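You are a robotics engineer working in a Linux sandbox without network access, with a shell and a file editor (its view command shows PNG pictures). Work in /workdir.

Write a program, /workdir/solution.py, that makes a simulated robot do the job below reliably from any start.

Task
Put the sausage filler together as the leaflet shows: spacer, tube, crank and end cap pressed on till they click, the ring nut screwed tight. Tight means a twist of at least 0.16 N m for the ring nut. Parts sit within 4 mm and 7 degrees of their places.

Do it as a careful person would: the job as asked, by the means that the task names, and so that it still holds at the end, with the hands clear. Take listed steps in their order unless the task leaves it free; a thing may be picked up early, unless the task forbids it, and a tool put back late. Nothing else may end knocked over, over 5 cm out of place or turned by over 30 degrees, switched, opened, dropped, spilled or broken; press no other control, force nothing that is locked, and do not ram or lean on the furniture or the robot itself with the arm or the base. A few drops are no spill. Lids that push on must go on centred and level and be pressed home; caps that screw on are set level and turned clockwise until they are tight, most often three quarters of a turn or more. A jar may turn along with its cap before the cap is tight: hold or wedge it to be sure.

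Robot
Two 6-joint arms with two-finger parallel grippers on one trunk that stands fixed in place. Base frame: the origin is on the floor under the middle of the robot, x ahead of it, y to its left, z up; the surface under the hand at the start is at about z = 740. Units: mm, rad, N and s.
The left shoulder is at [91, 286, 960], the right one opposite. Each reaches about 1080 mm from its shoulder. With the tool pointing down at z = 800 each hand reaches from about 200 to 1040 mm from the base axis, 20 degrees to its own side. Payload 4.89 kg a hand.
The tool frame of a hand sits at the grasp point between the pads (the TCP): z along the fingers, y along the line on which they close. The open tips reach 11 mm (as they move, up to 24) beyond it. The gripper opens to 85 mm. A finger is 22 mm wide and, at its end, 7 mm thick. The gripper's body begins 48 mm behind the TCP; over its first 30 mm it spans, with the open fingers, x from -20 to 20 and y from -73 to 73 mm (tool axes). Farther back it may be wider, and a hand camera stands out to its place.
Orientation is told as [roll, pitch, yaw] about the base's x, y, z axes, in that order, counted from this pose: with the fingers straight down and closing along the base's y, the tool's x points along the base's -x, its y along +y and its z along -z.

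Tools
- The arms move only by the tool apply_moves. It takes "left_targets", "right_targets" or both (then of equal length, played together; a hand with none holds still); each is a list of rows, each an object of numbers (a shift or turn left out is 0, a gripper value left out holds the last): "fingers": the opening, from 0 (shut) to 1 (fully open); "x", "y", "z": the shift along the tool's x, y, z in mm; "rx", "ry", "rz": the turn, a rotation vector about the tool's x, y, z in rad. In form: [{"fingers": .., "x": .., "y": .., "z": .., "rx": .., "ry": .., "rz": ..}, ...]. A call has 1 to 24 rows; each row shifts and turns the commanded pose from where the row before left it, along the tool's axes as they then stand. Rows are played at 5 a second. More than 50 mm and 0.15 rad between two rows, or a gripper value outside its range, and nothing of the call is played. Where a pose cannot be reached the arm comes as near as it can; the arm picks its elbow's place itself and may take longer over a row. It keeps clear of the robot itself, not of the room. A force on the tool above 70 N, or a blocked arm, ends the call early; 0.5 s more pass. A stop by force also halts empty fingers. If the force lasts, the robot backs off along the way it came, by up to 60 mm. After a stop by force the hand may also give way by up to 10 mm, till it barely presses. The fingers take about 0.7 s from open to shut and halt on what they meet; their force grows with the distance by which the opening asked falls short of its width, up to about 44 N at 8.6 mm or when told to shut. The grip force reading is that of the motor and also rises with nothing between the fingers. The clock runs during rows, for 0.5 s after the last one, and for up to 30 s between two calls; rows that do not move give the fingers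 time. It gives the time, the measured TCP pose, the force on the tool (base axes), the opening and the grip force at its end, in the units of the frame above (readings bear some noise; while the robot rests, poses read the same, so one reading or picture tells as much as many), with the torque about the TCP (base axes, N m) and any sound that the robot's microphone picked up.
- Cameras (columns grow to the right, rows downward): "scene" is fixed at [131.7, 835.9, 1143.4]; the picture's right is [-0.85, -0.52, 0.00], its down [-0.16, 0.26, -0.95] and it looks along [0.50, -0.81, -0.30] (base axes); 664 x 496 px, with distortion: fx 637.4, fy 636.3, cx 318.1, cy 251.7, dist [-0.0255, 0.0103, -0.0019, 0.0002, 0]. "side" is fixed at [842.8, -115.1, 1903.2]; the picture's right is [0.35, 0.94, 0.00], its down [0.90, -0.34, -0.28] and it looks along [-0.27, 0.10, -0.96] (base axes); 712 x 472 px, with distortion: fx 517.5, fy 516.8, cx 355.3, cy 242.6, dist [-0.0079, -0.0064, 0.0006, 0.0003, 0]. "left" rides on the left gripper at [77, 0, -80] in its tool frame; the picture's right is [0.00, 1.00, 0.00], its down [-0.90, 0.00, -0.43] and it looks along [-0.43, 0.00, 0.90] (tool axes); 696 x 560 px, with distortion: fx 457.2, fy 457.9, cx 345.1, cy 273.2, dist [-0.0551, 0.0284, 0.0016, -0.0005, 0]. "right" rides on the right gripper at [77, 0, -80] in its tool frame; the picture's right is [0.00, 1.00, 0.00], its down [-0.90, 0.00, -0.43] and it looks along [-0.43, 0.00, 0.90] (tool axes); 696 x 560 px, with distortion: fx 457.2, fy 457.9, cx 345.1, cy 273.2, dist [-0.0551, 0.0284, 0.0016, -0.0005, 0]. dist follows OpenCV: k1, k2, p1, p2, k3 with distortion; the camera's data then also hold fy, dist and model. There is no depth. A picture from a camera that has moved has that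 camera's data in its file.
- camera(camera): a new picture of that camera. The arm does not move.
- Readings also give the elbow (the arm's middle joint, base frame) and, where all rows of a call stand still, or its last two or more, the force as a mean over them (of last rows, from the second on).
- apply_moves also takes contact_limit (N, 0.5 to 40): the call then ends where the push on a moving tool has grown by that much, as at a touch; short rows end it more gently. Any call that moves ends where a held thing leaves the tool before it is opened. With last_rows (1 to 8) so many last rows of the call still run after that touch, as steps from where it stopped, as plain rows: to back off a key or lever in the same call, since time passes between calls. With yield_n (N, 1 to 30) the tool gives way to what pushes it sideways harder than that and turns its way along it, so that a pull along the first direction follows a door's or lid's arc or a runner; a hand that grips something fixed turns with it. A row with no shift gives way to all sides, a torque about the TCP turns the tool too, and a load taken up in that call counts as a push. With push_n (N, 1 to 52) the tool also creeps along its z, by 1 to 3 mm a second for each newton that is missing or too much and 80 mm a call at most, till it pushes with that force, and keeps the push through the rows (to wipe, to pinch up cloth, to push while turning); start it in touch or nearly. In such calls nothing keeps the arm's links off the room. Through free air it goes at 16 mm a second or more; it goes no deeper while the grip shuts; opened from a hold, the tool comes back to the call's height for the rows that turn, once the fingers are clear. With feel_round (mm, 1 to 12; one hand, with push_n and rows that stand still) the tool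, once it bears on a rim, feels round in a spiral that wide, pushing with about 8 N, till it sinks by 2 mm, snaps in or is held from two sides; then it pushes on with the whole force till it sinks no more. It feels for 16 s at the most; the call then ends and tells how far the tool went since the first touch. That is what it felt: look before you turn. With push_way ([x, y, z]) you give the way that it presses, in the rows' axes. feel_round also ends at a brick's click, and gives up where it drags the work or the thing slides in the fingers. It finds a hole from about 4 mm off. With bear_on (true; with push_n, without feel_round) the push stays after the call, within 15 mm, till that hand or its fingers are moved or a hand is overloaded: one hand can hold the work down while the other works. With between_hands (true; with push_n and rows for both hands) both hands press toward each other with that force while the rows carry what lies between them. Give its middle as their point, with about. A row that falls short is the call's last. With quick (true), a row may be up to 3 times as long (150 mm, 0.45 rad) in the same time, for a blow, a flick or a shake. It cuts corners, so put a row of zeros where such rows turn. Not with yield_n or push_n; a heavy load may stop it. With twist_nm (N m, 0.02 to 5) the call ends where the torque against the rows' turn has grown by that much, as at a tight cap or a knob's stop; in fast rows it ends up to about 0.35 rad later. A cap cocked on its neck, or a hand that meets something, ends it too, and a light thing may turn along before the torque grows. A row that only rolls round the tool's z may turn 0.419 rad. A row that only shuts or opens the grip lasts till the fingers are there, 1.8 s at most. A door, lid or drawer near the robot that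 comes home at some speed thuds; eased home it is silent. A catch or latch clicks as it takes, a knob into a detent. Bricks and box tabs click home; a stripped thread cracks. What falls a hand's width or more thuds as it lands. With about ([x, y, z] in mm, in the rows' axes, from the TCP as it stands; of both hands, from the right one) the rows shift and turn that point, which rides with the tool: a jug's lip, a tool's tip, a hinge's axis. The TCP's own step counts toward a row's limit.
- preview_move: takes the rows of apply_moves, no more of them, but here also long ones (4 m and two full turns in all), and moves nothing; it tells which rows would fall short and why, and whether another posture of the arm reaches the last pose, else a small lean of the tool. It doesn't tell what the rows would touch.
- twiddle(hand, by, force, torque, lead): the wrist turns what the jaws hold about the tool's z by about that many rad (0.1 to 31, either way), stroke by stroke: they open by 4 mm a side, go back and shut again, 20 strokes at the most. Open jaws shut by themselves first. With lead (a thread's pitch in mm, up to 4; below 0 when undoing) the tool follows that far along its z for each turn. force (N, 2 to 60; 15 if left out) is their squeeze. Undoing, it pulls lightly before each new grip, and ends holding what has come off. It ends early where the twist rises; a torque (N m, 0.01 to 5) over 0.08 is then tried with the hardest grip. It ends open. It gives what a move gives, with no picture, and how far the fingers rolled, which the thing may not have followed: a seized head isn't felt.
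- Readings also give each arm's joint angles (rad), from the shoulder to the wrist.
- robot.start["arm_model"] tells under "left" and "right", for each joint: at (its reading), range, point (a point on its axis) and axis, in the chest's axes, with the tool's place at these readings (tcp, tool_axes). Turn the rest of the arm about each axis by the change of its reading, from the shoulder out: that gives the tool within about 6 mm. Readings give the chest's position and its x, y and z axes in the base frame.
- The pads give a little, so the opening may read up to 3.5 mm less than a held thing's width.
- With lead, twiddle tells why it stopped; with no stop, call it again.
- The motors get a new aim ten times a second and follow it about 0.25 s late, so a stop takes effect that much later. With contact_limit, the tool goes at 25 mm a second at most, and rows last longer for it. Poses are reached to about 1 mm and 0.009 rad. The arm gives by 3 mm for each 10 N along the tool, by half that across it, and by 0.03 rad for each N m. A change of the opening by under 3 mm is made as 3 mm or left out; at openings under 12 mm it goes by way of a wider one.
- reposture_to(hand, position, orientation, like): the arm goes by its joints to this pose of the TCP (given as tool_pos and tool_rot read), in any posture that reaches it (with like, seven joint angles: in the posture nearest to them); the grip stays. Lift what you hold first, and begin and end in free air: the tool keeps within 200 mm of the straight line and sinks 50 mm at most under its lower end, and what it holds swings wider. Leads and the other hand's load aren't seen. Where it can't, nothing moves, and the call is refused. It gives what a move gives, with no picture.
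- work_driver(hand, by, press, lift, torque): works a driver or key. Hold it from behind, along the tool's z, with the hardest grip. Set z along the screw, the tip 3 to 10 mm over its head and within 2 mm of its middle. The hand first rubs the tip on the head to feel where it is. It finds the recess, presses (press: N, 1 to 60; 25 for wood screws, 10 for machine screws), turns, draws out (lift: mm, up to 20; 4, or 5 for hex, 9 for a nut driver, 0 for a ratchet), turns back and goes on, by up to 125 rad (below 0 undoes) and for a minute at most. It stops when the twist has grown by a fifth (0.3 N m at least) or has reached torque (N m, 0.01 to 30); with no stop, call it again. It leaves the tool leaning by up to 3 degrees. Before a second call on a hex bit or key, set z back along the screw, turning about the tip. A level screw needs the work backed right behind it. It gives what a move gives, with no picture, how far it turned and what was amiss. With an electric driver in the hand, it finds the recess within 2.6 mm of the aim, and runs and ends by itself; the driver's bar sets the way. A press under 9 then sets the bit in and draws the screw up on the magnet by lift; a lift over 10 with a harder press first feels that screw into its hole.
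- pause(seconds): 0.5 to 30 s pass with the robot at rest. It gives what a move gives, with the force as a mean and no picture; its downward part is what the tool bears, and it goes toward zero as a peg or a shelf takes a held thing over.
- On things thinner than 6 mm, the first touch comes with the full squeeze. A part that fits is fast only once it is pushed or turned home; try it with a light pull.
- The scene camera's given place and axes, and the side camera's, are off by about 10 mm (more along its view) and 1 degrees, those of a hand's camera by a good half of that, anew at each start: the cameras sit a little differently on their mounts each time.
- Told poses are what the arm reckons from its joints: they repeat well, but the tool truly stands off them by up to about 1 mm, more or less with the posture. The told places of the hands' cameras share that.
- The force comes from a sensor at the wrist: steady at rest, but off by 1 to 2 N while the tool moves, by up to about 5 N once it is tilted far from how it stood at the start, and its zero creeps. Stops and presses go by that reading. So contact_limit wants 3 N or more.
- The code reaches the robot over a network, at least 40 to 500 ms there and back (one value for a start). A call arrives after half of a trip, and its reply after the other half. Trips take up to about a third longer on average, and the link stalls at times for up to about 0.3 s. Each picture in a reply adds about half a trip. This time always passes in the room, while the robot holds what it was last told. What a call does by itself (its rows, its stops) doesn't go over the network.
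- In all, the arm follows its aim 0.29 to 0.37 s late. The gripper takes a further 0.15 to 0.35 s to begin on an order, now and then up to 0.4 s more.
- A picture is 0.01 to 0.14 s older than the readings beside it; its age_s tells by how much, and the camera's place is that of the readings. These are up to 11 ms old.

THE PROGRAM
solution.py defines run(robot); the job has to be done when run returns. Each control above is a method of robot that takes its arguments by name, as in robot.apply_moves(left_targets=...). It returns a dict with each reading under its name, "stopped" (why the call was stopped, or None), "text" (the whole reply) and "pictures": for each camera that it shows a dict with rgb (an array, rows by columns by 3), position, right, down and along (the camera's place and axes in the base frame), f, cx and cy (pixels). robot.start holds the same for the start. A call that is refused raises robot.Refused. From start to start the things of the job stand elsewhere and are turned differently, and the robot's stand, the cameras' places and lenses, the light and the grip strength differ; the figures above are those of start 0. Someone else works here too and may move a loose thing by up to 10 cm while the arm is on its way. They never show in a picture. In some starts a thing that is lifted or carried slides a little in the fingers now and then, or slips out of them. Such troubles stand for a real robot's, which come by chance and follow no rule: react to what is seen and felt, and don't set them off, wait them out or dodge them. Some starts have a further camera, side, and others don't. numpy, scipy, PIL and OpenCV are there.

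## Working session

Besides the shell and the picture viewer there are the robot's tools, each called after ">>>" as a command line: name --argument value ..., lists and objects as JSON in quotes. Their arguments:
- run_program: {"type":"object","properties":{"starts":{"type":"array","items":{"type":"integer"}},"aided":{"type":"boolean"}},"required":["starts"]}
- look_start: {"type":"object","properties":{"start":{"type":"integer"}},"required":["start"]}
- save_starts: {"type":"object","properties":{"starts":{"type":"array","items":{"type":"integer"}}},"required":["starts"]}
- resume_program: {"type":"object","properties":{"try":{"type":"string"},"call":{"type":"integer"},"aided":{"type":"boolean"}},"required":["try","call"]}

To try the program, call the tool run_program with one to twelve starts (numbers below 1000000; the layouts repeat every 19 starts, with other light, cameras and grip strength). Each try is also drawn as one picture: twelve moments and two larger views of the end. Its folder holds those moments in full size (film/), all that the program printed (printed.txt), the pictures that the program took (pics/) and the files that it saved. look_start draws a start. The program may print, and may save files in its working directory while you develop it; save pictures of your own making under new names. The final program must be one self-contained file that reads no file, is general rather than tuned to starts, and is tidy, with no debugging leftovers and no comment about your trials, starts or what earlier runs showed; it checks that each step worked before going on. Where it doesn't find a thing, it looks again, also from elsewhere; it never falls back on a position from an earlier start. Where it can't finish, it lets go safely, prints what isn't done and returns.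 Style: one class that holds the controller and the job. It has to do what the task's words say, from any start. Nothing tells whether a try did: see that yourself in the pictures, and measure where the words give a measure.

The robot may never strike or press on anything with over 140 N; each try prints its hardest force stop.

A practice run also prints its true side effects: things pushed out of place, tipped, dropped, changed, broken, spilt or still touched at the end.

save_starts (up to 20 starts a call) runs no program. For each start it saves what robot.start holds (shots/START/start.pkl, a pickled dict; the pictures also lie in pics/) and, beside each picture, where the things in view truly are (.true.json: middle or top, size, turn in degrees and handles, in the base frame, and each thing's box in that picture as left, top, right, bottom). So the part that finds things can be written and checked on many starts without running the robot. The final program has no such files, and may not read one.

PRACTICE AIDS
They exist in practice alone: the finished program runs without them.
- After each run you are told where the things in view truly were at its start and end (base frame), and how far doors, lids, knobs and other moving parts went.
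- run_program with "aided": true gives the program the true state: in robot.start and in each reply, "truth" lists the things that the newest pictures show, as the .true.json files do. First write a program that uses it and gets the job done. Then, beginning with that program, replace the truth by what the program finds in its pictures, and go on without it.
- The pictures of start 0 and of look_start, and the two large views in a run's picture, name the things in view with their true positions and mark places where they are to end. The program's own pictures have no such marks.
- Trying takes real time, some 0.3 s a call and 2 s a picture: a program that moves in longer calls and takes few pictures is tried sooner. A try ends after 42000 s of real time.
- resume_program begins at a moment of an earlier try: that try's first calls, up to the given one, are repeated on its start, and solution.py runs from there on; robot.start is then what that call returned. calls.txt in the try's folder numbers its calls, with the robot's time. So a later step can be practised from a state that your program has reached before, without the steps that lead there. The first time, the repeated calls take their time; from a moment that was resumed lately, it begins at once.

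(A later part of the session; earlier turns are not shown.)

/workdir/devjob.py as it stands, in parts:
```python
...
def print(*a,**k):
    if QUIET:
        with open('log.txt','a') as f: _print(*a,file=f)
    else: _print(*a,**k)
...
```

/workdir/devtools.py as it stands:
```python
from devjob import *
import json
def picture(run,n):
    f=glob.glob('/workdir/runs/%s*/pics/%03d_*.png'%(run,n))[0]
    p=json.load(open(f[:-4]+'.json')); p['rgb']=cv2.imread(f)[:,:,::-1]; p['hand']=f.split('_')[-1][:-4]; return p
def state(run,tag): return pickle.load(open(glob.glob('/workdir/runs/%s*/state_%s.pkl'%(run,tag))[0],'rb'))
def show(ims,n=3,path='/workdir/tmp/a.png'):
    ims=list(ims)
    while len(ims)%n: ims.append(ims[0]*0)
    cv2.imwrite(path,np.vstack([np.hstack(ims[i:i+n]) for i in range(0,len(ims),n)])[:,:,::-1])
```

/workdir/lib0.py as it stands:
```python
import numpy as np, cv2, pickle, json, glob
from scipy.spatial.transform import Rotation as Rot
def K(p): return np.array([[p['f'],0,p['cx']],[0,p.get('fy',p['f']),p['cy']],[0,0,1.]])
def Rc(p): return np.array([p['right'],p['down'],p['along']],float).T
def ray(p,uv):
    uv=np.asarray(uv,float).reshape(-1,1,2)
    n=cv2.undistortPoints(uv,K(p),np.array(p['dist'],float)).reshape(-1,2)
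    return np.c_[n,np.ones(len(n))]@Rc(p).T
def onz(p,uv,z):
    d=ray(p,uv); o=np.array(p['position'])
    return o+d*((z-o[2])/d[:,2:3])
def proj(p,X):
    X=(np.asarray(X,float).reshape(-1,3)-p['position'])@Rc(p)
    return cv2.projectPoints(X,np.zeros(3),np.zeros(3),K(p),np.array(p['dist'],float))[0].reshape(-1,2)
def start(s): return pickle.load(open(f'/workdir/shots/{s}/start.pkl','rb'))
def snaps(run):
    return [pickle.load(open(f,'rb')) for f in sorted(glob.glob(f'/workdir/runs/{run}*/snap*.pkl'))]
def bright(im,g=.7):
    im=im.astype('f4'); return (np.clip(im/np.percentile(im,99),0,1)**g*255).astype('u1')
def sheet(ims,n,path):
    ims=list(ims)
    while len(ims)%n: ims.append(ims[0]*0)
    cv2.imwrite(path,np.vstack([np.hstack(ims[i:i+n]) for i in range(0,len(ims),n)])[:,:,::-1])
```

>>> run_program --starts '[40,41,39,42,43,44]' --aided true

```text
start 40: the program ran to its end; ended at 660 s after 282 calls; force stops 0; side effects: none; picture: runs/045_start40/film.png
truly, at the start (base frame, mm): filler stand middle [793.0, 40.0, 790.0], turned 9.0 degrees; filler barrel middle [852.0, -189.0, 807.0], turned -90.0 degrees; lock pin middle [654.0, 286.0, 763.0], turned -87.0 degrees; feed auger middle [849.0, 347.0, 767.0], turned 3.0 degrees; thrust collar middle [693.0, -424.0, 745.0], turned 66.0 degrees; feed hopper middle [817.0, -334.0, 768.0], turned 174.0 degrees; meat pusher middle [789.0, -194.0, 789.0], turned -85.0 degrees; star spacer middle [728.0, 393.0, 752.0], turned -157.0 degrees; sausage tube middle [614.0, 339.0, 761.0], turned 175.0 degrees; ring nut middle [716.0, 516.0, 755.0], turned 127.0 degrees; hand crank middle [709.0, -194.0, 756.0], turned 89.0 degrees; end cap middle [729.0, -325.0, 753.0], turned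 19.0 degrees; orange tray middle [761.0, -242.0, 755.0], turned -92.0 degrees; green tray middle [744.0, 351.0, 754.0], turned -87.0 degrees
truly, at the end (base frame, mm): filler stand middle [667.0, 6.0, 790.0], turned -91.0 degrees; filler barrel middle [667.0, 2.0, 875.0], turned -104.0 degrees; lock pin middle [660.0, 6.0, 823.0], turned -91.0 degrees; feed auger middle [666.0, -13.0, 867.0], turned -2.0 degrees; thrust collar middle [693.0, -424.0, 745.0], turned 66.0 degrees; feed hopper middle [817.0, -334.0, 768.0], turned 174.0 degrees; meat pusher middle [789.0, -194.0, 789.0], turned -85.0 degrees; star spacer middle [668.0, 48.0, 868.0], turned -1.0 degrees; sausage tube middle [669.0, 86.0, 868.0], turned 178.0 degrees; ring nut middle [714.0, 492.0, 765.0], turned 114.0 degrees; hand crank middle [709.0, -194.0, 756.0], turned 89.0 degrees; end cap middle [729.0, -325.0, 753.0], turned 19.0 degrees; green tray middle [744.0, 351.0, 754.0], turned -87.0 degrees; orange tray middle [761.0, -242.0, 755.0], turned -92.0 degrees
Trouble: the ring nut has slipped out of the fingers.
Trouble: the ring nut is not where it was.
Trouble: the ring nut is not where it was.
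Trouble: the ring nut is not where it was.
Not done: ring nut, thrust collar, crank, end cap, hopper, pusher.

start 41: the program ran to its end; ended at 414 s after 203 calls; force stops 0; side effects: none; picture: runs/045_start41/film.png
truly, at the start (base frame, mm): filler stand middle [745.0, 71.0, 790.0], turned -36.0 degrees; filler barrel middle [897.0, -199.0, 807.0], turned -89.0 degrees; lock pin middle [721.0, 305.0, 763.0], turned -89.0 degrees; feed auger middle [918.0, 359.0, 767.0], turned 1.0 degrees; thrust collar middle [790.0, -431.0, 745.0], turned 32.0 degrees; feed hopper middle [888.0, -347.0, 768.0], turned -5.0 degrees; meat pusher middle [717.0, -407.0, 785.0], turned 98.0 degrees; star spacer middle [792.0, 519.0, 751.0], turned 136.0 degrees; sausage tube middle [926.0, 468.0, 761.0], turned -23.0 degrees; ring nut middle [685.0, 410.0, 759.0], turned 146.0 degrees; hand crank middle [800.0, -207.0, 756.0], turned -93.0 degrees; end cap middle [741.0, -286.0, 753.0], turned 144.0 degrees; green tray middle [813.0, 366.0, 754.0], turned -89.0 degrees
truly, at the end (base frame, mm): filler stand middle [726.0, -1.0, 790.0], turned -90.0 degrees; filler barrel middle [726.0, -5.0, 875.0], turned -90.0 degrees; lock pin middle [719.0, -1.0, 823.0], turned -90.0 degrees; feed auger middle [726.0, -20.0, 867.0], turned -2.0 degrees; thrust collar middle [790.0, -431.0, 745.0], turned 32.0 degrees; feed hopper middle [888.0, -347.0, 768.0], turned -5.0 degrees; meat pusher middle [717.0, -407.0, 785.0], turned 98.0 degrees; star spacer middle [727.0, 42.0, 868.0], turned -2.0 degrees; sausage tube middle [919.0, 439.0, 761.0], turned -96.0 degrees; ring nut middle [685.0, 410.0, 759.0], turned 146.0 degrees; hand crank middle [800.0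, -207.0, 756.0], turned -93.0 degrees; end cap middle [741.0, -286.0, 753.0], turned 144.0 degrees; green tray middle [813.0, 366.0, 754.0], turned -89.0 degrees; orange tray middle [807.0, -255.0, 755.0], turned -90.0 degrees
Trouble: the tube is not where it was.
Trouble: there is no way to take the tube.
Trouble: there is no way to take the tube.
Trouble: there is no way to take the tube.
Not done: tube, ring nut, thrust collar, crank, end cap, hopper, pusher.

start 39: the program ran to its end; ended at 907 s after 439 calls; force stops 0; side effects: none; picture: runs/045_start39/film.png
truly, at the start (base frame, mm): filler stand middle [645.0, 113.0, 790.0], turned 114.0 degrees; filler barrel middle [724.0, -177.0, 807.0], turned -87.0 degrees; lock pin middle [568.0, 395.0, 763.0], turned -93.0 degrees; feed auger middle [767.0, 437.0, 767.0], turned -3.0 degrees; thrust collar middle [552.0, -260.0, 749.0], turned 179.0 degrees; feed hopper middle [739.0, -335.0, 768.0], turned 178.0 degrees; meat pusher middle [494.0, -220.0, 789.0], turned -117.0 degrees; star spacer middle [678.0, 467.0, 752.0], turned -83.0 degrees; sausage tube middle [666.0, 386.0, 782.0], turned -93.0 degrees; ring nut middle [548.0, 498.0, 759.0], turned 18.0 degrees; hand crank middle [605.0, -169.0, 756.0], turned 19.0 degrees; end cap middle [666.0, -211.0, 753.0], turned 15.0 degrees; orange tray middle [636.0, -235.0, 755.0], turned -88.0 degrees; green tray middle [663.0, 451.0, 754.0], turned -93.0 degrees
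truly, at the end (base frame, mm): filler stand middle [659.0, 13.0, 790.0], turned -90.0 degrees; filler barrel middle [659.0, 8.0, 875.0], turned -89.0 degrees; lock pin middle [651.0, 12.0, 823.0], turned -91.0 degrees; feed auger middle [660.0, -6.0, 867.0], turned 0.0 degrees; thrust collar middle [660.0, -41.0, 866.0], turned 0.0 degrees; feed hopper middle [659.0, 4.0, 944.0], turned -164.0 degrees; meat pusher middle [659.0, 3.0, 943.0], turned 153.0 degrees; star spacer middle [659.0, 55.0, 868.0], turned -180.0 degrees; sausage tube middle [659.0, 93.0, 868.0], turned 180.0 degrees; ring nut middle [659.0, 55.0, 868.0], turned 180.0 degrees; hand crank middle [660.0, -77.0, 831.0], turned 3.0 degrees; end cap middle [660.0, -70.0, 867.0], turned 180.0 degrees; green tray middle [663.0, 451.0, 754.0], turned -93.0 degrees; orange tray middle [636.0, -235.0, 755.0], turned -88.0 degrees
The filler is put together.

start 42: the program ran to its end; ended at 961 s after 458 calls; force stops 0; side effects: none; picture: runs/045_start42/film.png
truly, at the start (base frame, mm): filler stand middle [661.0, -1.0, 790.0], turned 6.0 degrees; filler barrel middle [741.0, -242.0, 807.0], turned -91.0 degrees; lock pin middle [569.0, 281.0, 763.0], turned -90.0 degrees; feed auger middle [767.0, 330.0, 767.0], turned 0.0 degrees; thrust collar middle [517.0, -453.0, 745.0], turned -147.0 degrees; feed hopper middle [720.0, -402.0, 768.0], turned 16.0 degrees; meat pusher middle [600.0, -409.0, 789.0], turned 115.0 degrees; star spacer middle [682.0, 448.0, 752.0], turned -84.0 degrees; sausage tube middle [676.0, 341.0, 761.0], turned -144.0 degrees; ring nut middle [582.0, 388.0, 759.0], turned -95.0 degrees; hand crank middle [625.0, -269.0, 774.0], turned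 -92.0 degrees; end cap middle [574.0, -303.0, 753.0], turned -38.0 degrees; green tray middle [662.0, 340.0, 754.0], turned -90.0 degrees; orange tray middle [649.0, -294.0, 755.0], turned -92.0 degrees
truly, at the end (base frame, mm): filler stand middle [660.0, 0.0, 790.0], turned -90.0 degrees; filler barrel middle [661.0, -5.0, 875.0], turned -89.0 degrees; lock pin middle [653.0, -1.0, 823.0], turned -90.0 degrees; feed auger middle [661.0, -19.0, 867.0], turned -1.0 degrees; thrust collar middle [660.0, -55.0, 866.0], turned -1.0 degrees; feed hopper middle [660.0, -9.0, 944.0], turned 16.0 degrees; meat pusher middle [660.0, -9.0, 943.0], turned 84.0 degrees; star spacer middle [661.0, 42.0, 868.0], turned -1.0 degrees; sausage tube middle [661.0, 80.0, 868.0], turned 180.0 degrees; ring nut middle [661.0, 42.0, 868.0], turned 180.0 degrees; hand crank middle [662.0, -90.0, 831.0], turned -3.0 degrees; end cap middle [660.0, -83.0, 867.0], turned -1.0 degrees; green tray middle [662.0, 340.0, 754.0], turned -91.0 degrees; orange tray middle [649.0, -294.0, 755.0], turned -92.0 degrees
Trouble: the tube is not where it was.
Trouble: the ring nut is not where it was.
The filler is put together.

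start 43: the program ran to its end; ended at 992 s after 454 calls; force stops 0; side effects: none; picture: runs/045_start43/film.png
truly, at the start (base frame, mm): filler stand middle [603.0, -58.0, 790.0], turned -178.0 degrees; filler barrel middle [774.0, -320.0, 807.0], turned -85.0 degrees; lock pin middle [604.0, 151.0, 763.0], turned -85.0 degrees; feed auger middle [795.0, 221.0, 767.0], turned 5.0 degrees; thrust collar middle [611.0, -344.0, 749.0], turned 163.0 degrees; feed hopper middle [579.0, -432.0, 768.0], turned 95.0 degrees; meat pusher middle [612.0, -581.0, 785.0], turned -100.0 degrees; star spacer middle [705.0, 324.0, 752.0], turned 69.0 degrees; sausage tube middle [704.0, 204.0, 761.0], turned -62.0 degrees; ring nut middle [610.0, 315.0, 759.0], turned -149.0 degrees; hand crank middle [774.0, -582.0, 752.0], turned 178.0 degrees; end cap middle [707.0, -314.0, 753.0], turned 42.0 degrees; green tray middle [691.0, 220.0, 754.0], turned -85.0 degrees; orange tray middle [689.0, -382.0, 755.0], turned -86.0 degrees
truly, at the end (base frame, mm): filler stand middle [661.0, -29.0, 790.0], turned -90.0 degrees; filler barrel middle [662.0, -34.0, 875.0], turned -88.0 degrees; lock pin middle [653.0, -30.0, 823.0], turned -90.0 degrees; feed auger middle [662.0, -48.0, 867.0], turned 1.0 degrees; thrust collar middle [662.0, -83.0, 866.0], turned -179.0 degrees; feed hopper middle [662.0, -37.0, 944.0], turned -105.0 degrees; meat pusher middle [662.0, -38.0, 943.0], turned -49.0 degrees; star spacer middle [661.0, 13.0, 868.0], turned -179.0 degrees; sausage tube middle [661.0, 51.0, 868.0], turned -179.0 degrees; ring nut middle [661.0, 13.0, 868.0], turned 1.0 degrees; hand crank middle [662.0, -119.0, 831.0], turned 180.0 degrees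; end cap middle [663.0, -112.0, 867.0], turned -179.0 degrees; orange tray middle [689.0, -382.0, 755.0], turned -86.0 degrees; green tray middle [690.0, 220.0, 754.0], turned -85.0 degrees
The filler is put together.

start 44: the program crashed; ended at 533 s after 240 calls; force stops 0; side effects: none; picture: runs/045_start44/film.png
truly, at the start (base frame, mm): filler stand middle [828.0, -46.0, 790.0], turned -101.0 degrees; filler barrel middle [934.0, -257.0, 807.0], turned -85.0 degrees; lock pin middle [764.0, 195.0, 763.0], turned -90.0 degrees; feed auger middle [961.0, 246.0, 767.0], turned 0.0 degrees; thrust collar middle [699.0, -261.0, 749.0], turned 119.0 degrees; feed hopper middle [907.0, -418.0, 768.0], turned -53.0 degrees; meat pusher middle [810.0, -537.0, 785.0], turned 46.0 degrees; star spacer middle [894.0, 329.0, 752.0], turned -132.0 degrees; sausage tube middle [817.0, 427.0, 757.0], turned 108.0 degrees; ring nut middle [883.0, 229.0, 759.0], turned 115.0 degrees; hand crank middle [805.0, -267.0, 756.0], turned -51.0 degrees; end cap middle [713.0, -340.0, 753.0], turned -18.0 degrees; orange tray middle [848.0, -319.0, 755.0], turned -87.0 degrees
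truly, at the end (base frame, mm): filler stand middle [769.0, -2.0, 790.0], turned -90.0 degrees; filler barrel middle [769.0, -6.0, 875.0], turned 90.0 degrees; lock pin middle [762.0, -2.0, 823.0], turned -89.0 degrees; feed auger middle [769.0, -21.0, 867.0], turned 0.0 degrees; thrust collar middle [699.0, -261.0, 749.0], turned 119.0 degrees; feed hopper middle [907.0, -418.0, 768.0], turned -53.0 degrees; meat pusher middle [810.0, -537.0, 785.0], turned 46.0 degrees; star spacer middle [769.0, 40.0, 868.0], turned 0.0 degrees; sausage tube middle [769.0, 78.0, 868.0], turned -180.0 degrees; ring nut middle [769.0, 46.0, 868.0], turned -180.0 degrees; hand crank middle [805.0, -267.0, 756.0], turned -51.0 degrees; end cap middle [713.0, -340.0, 753.0], turned -18.0 degrees; green tray middle [857.0, 255.0, 754.0], turned -90.0 degrees; sausage filler leaflet middle [1149.0, 29.0, 873.0], turned -86.0 degrees; orange tray middle [848.0, -319.0, 755.0], turned -87.0 degrees; grey tray middle [922.0, 224.0, 536.0], turned 90.0 degrees
Traceback (most recent call last):
  File "solution.py", line 4, in run
    Dev(robot).run()
    ~~~~~~~~~~~~~~^^
  File "/workdir/job.py", line 1401, in run
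    done = self.persist(self.put_on, names[0])
  File "/workdir/devjob.py", line 84, in persist
    ok=super().persist(step,*a)
  File "/workdir/job.py", line 1390, in persist
    step(*arguments)
    ~~~~^^^^^^^^^^^^
  File "/workdir/devjob.py", line 98, in g
    r=f(s,*a,**k)
  File "/workdir/job.py", line 1366, in put_on
    self.screw()
    ~~~~~~~~~~^^
  File "/workdir/devjob.py", line 98, in g
    r=f(s,*a,**k)
  File "/workdir/job.py", line 1331, in screw
    idle = resistance()
  File "/workdir/job.py", line 1313, in resistance
    return (self.reply["left_torque"] + np.cross(lever, self.reply["left_mean force"])) @ seat[:3, 2]
                                                        ~~~~~~~~~~^^^^^^^^^^^^^^^^^^^
KeyError: 'left_mean force'
```

```bash
cd /workdir; sed -n '/PUT_ON ring nut/,$p' runs/045_start40/log.txt | cut -c1-190 | head -50; sed -n '/PUT_ON tube/,$p' runs/045_start41/log.txt | cut -c1-190 | head -14; sed -n '/PUT_ON ring nut/,$p' runs/045_start44/log.txt | cut -c1-190
```

```text
#224 t530 PUT_ON ring nut
#225 t534 FETCH ring nut
#225 t534 TAKE left ring nut
  fit115 ring nut share 0.77 d [-0.11 -0.34 -0.91] [-0.26  0.42 -0.  ] mid [715.35 515.54 754.09] swell -0.002 0.1s
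  fit116 ring nut share 0.75 d [-0.03  0.16 -1.1 ] [-0.08  0.37  0.  ] mid [715.32 515.7  753.9 ] swell -0.003 0.1s
  width 58.9
#234 t557 OFFER ring nut
  #235 t559.4 l 24  [702.3, 447.1, 866.8] F [0.2, -0.4, -0.8] T [-0.01, 0.06, -0.04] w 0.0 stopped in row 5 (left hand): the held thing left the tool 
!! Trouble: the ring nut has slipped out of the fingers.
#235 t559 FIND ring nut
#235 t559 SURVEY left
  fit117 ring nut share 0.55 d [-1.16 -1.79  3.67] [-5.71  1.02 -0.05] mid [713.59 495.71 758.67] swell -0.003 0.2s
  found ring nut [713.59 495.71 755.  ] z [0. 0. 1.]
  truth ring nut [714.0, 492.0, 765.0] yaw 114.0 tilt 23 [737.0, 794.0]
#245 t578 PUT_ON ring nut
#245 t578 FETCH ring nut
#245 t578 TAKE left ring nut
  fit118 ring nut share 0.25 d [ 0.12  0.68 -0.01] [-1.61 -0.1  -0.  ] mid [713.71 496.39 754.99] swell -0.000 0.1s
!! Trouble: the ring nut is not where it was.
#247 t583 FIND ring nut
#247 t583 SURVEY left
  fit119 ring nut share 0.51 d [-1.47 -1.2   3.36] [-4.42  2.21 -0.05] mid [713.28 496.3  758.36] swell -0.004 0.2s
  found ring nut [713.28 496.3  755.  ] z [0. 0. 1.]
  truth ring nut [714.0, 492.0, 765.0] yaw 114.0 tilt 23 [737.0, 794.0]
#257 t603 PUT_ON ring nut
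#257 t603 FETCH ring nut
#257 t603 TAKE left ring nut
  fit120 ring nut share 0.33 d [1.46 1.42 0.46] [-1.41  0.71  0.02] mid [714.74 497.73 755.46] swell 0.001 0.1s
!! Trouble: the ring nut is not where it was.
#259 t609 FIND ring nut
#259 t609 SURVEY left
  fit121 ring nut share 0.51 d [-1.3  -2.27  3.41] [-11.1   -1.89  -0.05] mid [713.46 495.23 758.41] swell -0.002 0.2s
  fit122 ring nut share 0.52 d [-0.12 -1.62 -0.74] [-1.75  1.41 -0.02] mid [949.64 535.88 754.26] swell -0.000 0.1s
  fit123 ring nut share 0.45 d [ 1.14  1.53 -1.65] [-0.18  0.38 -0.02] mid [953.4  526.53 753.35] swell -0.000 0.1s
  found ring nut [949.64 535.88 755.  ] z [0. 0. 1.]
  truth ring nut [714.0, 492.0, 765.0] yaw 114.0 tilt 23 [737.0, 794.0]
#269 t628 PUT_ON ring nut
#269 t628 FETCH ring nut
#269 t628 TAKE left ring nut
  fit124 ring nut share 0.30 d [9.15 0.58 0.23] [-0.86  1.66  0.  ] mid [958.79 536.46 755.23] swell -0.000 0.1s
!! Trouble: the ring nut is not where it was.
== saved ring nut call 271 t 635.1
#271 t635 FIND ring nut
#271 t635 SURVEY left
  fit125 ring nut share 0.52 d [-1.14 -2.49  3.37] [-11.82  -2.57  -0.03] mid [713.61 495.01 758.37] swell -0.002 0.3s
  fit126 ring nut share 0.51 d [-0.05 -1.6  -1.3 ] [-1.25  1.51 -0.05] mid [949.71 535.9  753.7 ] swell -0.000 0.1s
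  fit127 ring nut share 0.46 d [ 1.06  1.53 -1.66] [-0.94  0.12 -0.01] mid [953.31 526.53 753.34] swell -0.000 0.1s
  found ring nut [713.61 495.01 758.37] z [-0.04  0.2   0.98]
  truth ring nut [714.0, 492.0, 765.0] yaw 114.0 tilt 23 [737.0, 794.0]
!! Not done: ring nut, thrust collar, crank, end cap, hopper, pusher.
#188 t379 PUT_ON tube
#189 t383 FETCH tube
#189 t383 TAKE left tube
  fit110 tube share 0.19 d [ 7.1  -3.71  0.32] [0.98 1.69 2.26] mid [934.4  463.92 761.19] swell -0.001 0.1s
!! Trouble: the tube is not where it was.
#192 t393 FIND tube
#192 t393 SURVEY left
  fit111 tube share 0.77 d [-2.63  1.14  0.58] [0.06 0.4  0.2 ] mid [920.08 438.64 761.46] swell 0.000 0.2s
  fit112 tube share 0.46 d [ 2.74 -0.76  2.36] [-4.27 -0.55  0.31] mid [992.95 151.74 759.24] swell -0.001 0.1s
  fit113 tube share 0.36 d [ 1.32 -0.04 -1.19] [ 0.24 -3.56  1.75] mid [686.54  64.96 755.69] swell -0.000 0.1s
  found tube [920.08 438.64 760.88] z [ 0.98 -0.06 -0.19]
  truth tube [919.0, 439.0, 761.0] yaw -96.0 tilt 101 [727.0, 795.0]
#202 t408 PUT_ON tube
#202 t408 FETCH tube
#218 t471 PUT_ON ring nut
#219 t476 FETCH ring nut
#219 t476 TAKE left ring nut
  fit105 ring nut share 0.82 d [-1.75  0.51 -0.47] [ 0.13 -0.14 -0.  ] mid [882.96 230.   758.53] swell -0.001 0.1s
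  fit106 ring nut share 0.78 d [ 0.01  0.22 -0.7 ] [ 0.27 -0.09 -0.  ] mid [882.96 230.22 758.3 ] swell -0.001 0.1s
  width 58.9
#228 t496 OFFER ring nut
  fit107 ring nut share 0.70 d [-0.01  0.    0.04] [-0.11 -0.03 -0.11] mid [743.66 100.37 912.47] swell -0.000 0.1s
  fit108 filler share 0.76 d [-0.02 -0.2   0.17] [ 0.04 -0.13  0.02] mid [769.09  34.33 874.17] swell 0.001 0.3s
#235 t512 SLIDE ring nut
  #237 t523.5 l 24 {'contact_limit': 6} [766.3, 57.9, 873.2] F [1.4, 1.6, 1.3] T [0.12, 0.11, -0.09] w 58.9 stopped in row 24 (left hand): CONTACT 
  gap 5.6
#237 t524 SCREW
```

```bash
cd /workdir
ls runs/045_start40/pics | tail -32 | tr '\n' ' '; ./py - <<'E'
from devtools import *
fs=sorted(glob.glob('/workdir/runs/045_start40/pics/*_left.png'))
ims=[cv2.imread(f)[:,:,::-1] for f in (fs[-26],fs[-25],fs[-24],fs[-19],fs[-13],fs[-7])]
print(fs[-26],fs[-19])
show([cv2.resize(i,None,fx=.75,fy=.75) for i in ims])
E
```

```text
293_left.json 293_left.png 295_left.json 295_left.png 297_left.json 297_left.png 300_left.json 300_left.png 302_left.json 302_left.png 304_left.json 304_left.png 306_left.json 306_left.png 308_left.json 308_left.png 310_left.json 310_left.png 312_left.json 312_left.png 314_left.json 314_left.png 317_left.json 317_left.png 319_left.json 319_left.png 321_left.json 321_left.png 323_left.json 323_left.png 325_left.json 325_left.png /workdir/runs/045_start40/pics/244_left.png /workdir/runs/045_start40/pics/287_left.png
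```

View /workdir/tmp/a.png

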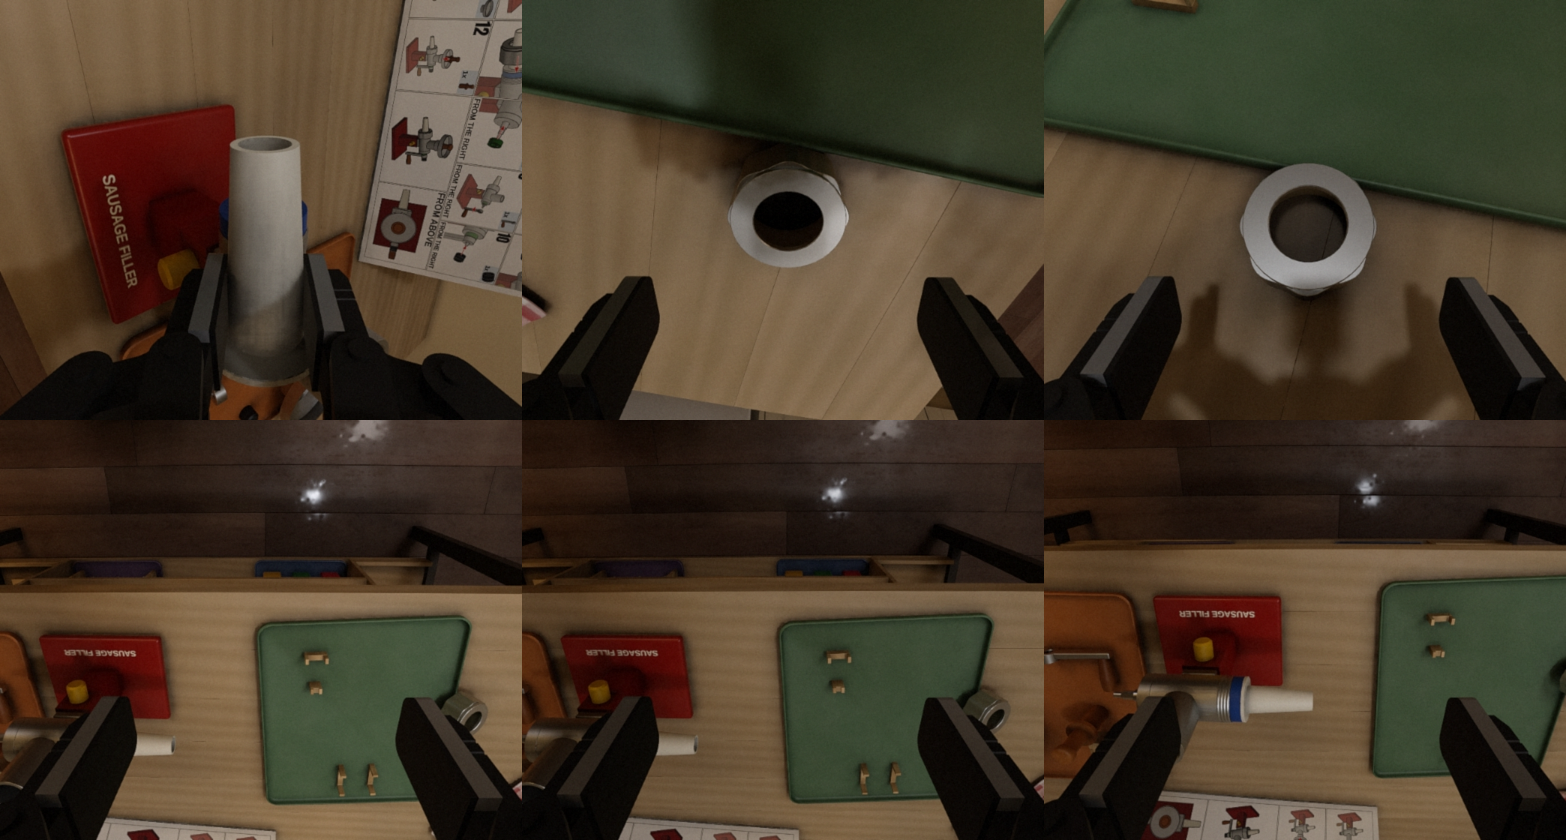

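```bash
cd /workdir && wc -l src/*.py job.py devjob.py devtools.py && cat build.sh
```

```text
   215 src/a_geometry.py
   271 src/b_pictures.py
   200 src/c_models.py
   722 src/d_job.py
  1408 job.py
   110 devjob.py
    10 devtools.py
  2936 total
#!/bin/sh
cd /workdir && cat src/a_geometry.py src/b_pictures.py src/c_models.py src/d_job.py > job.py
```

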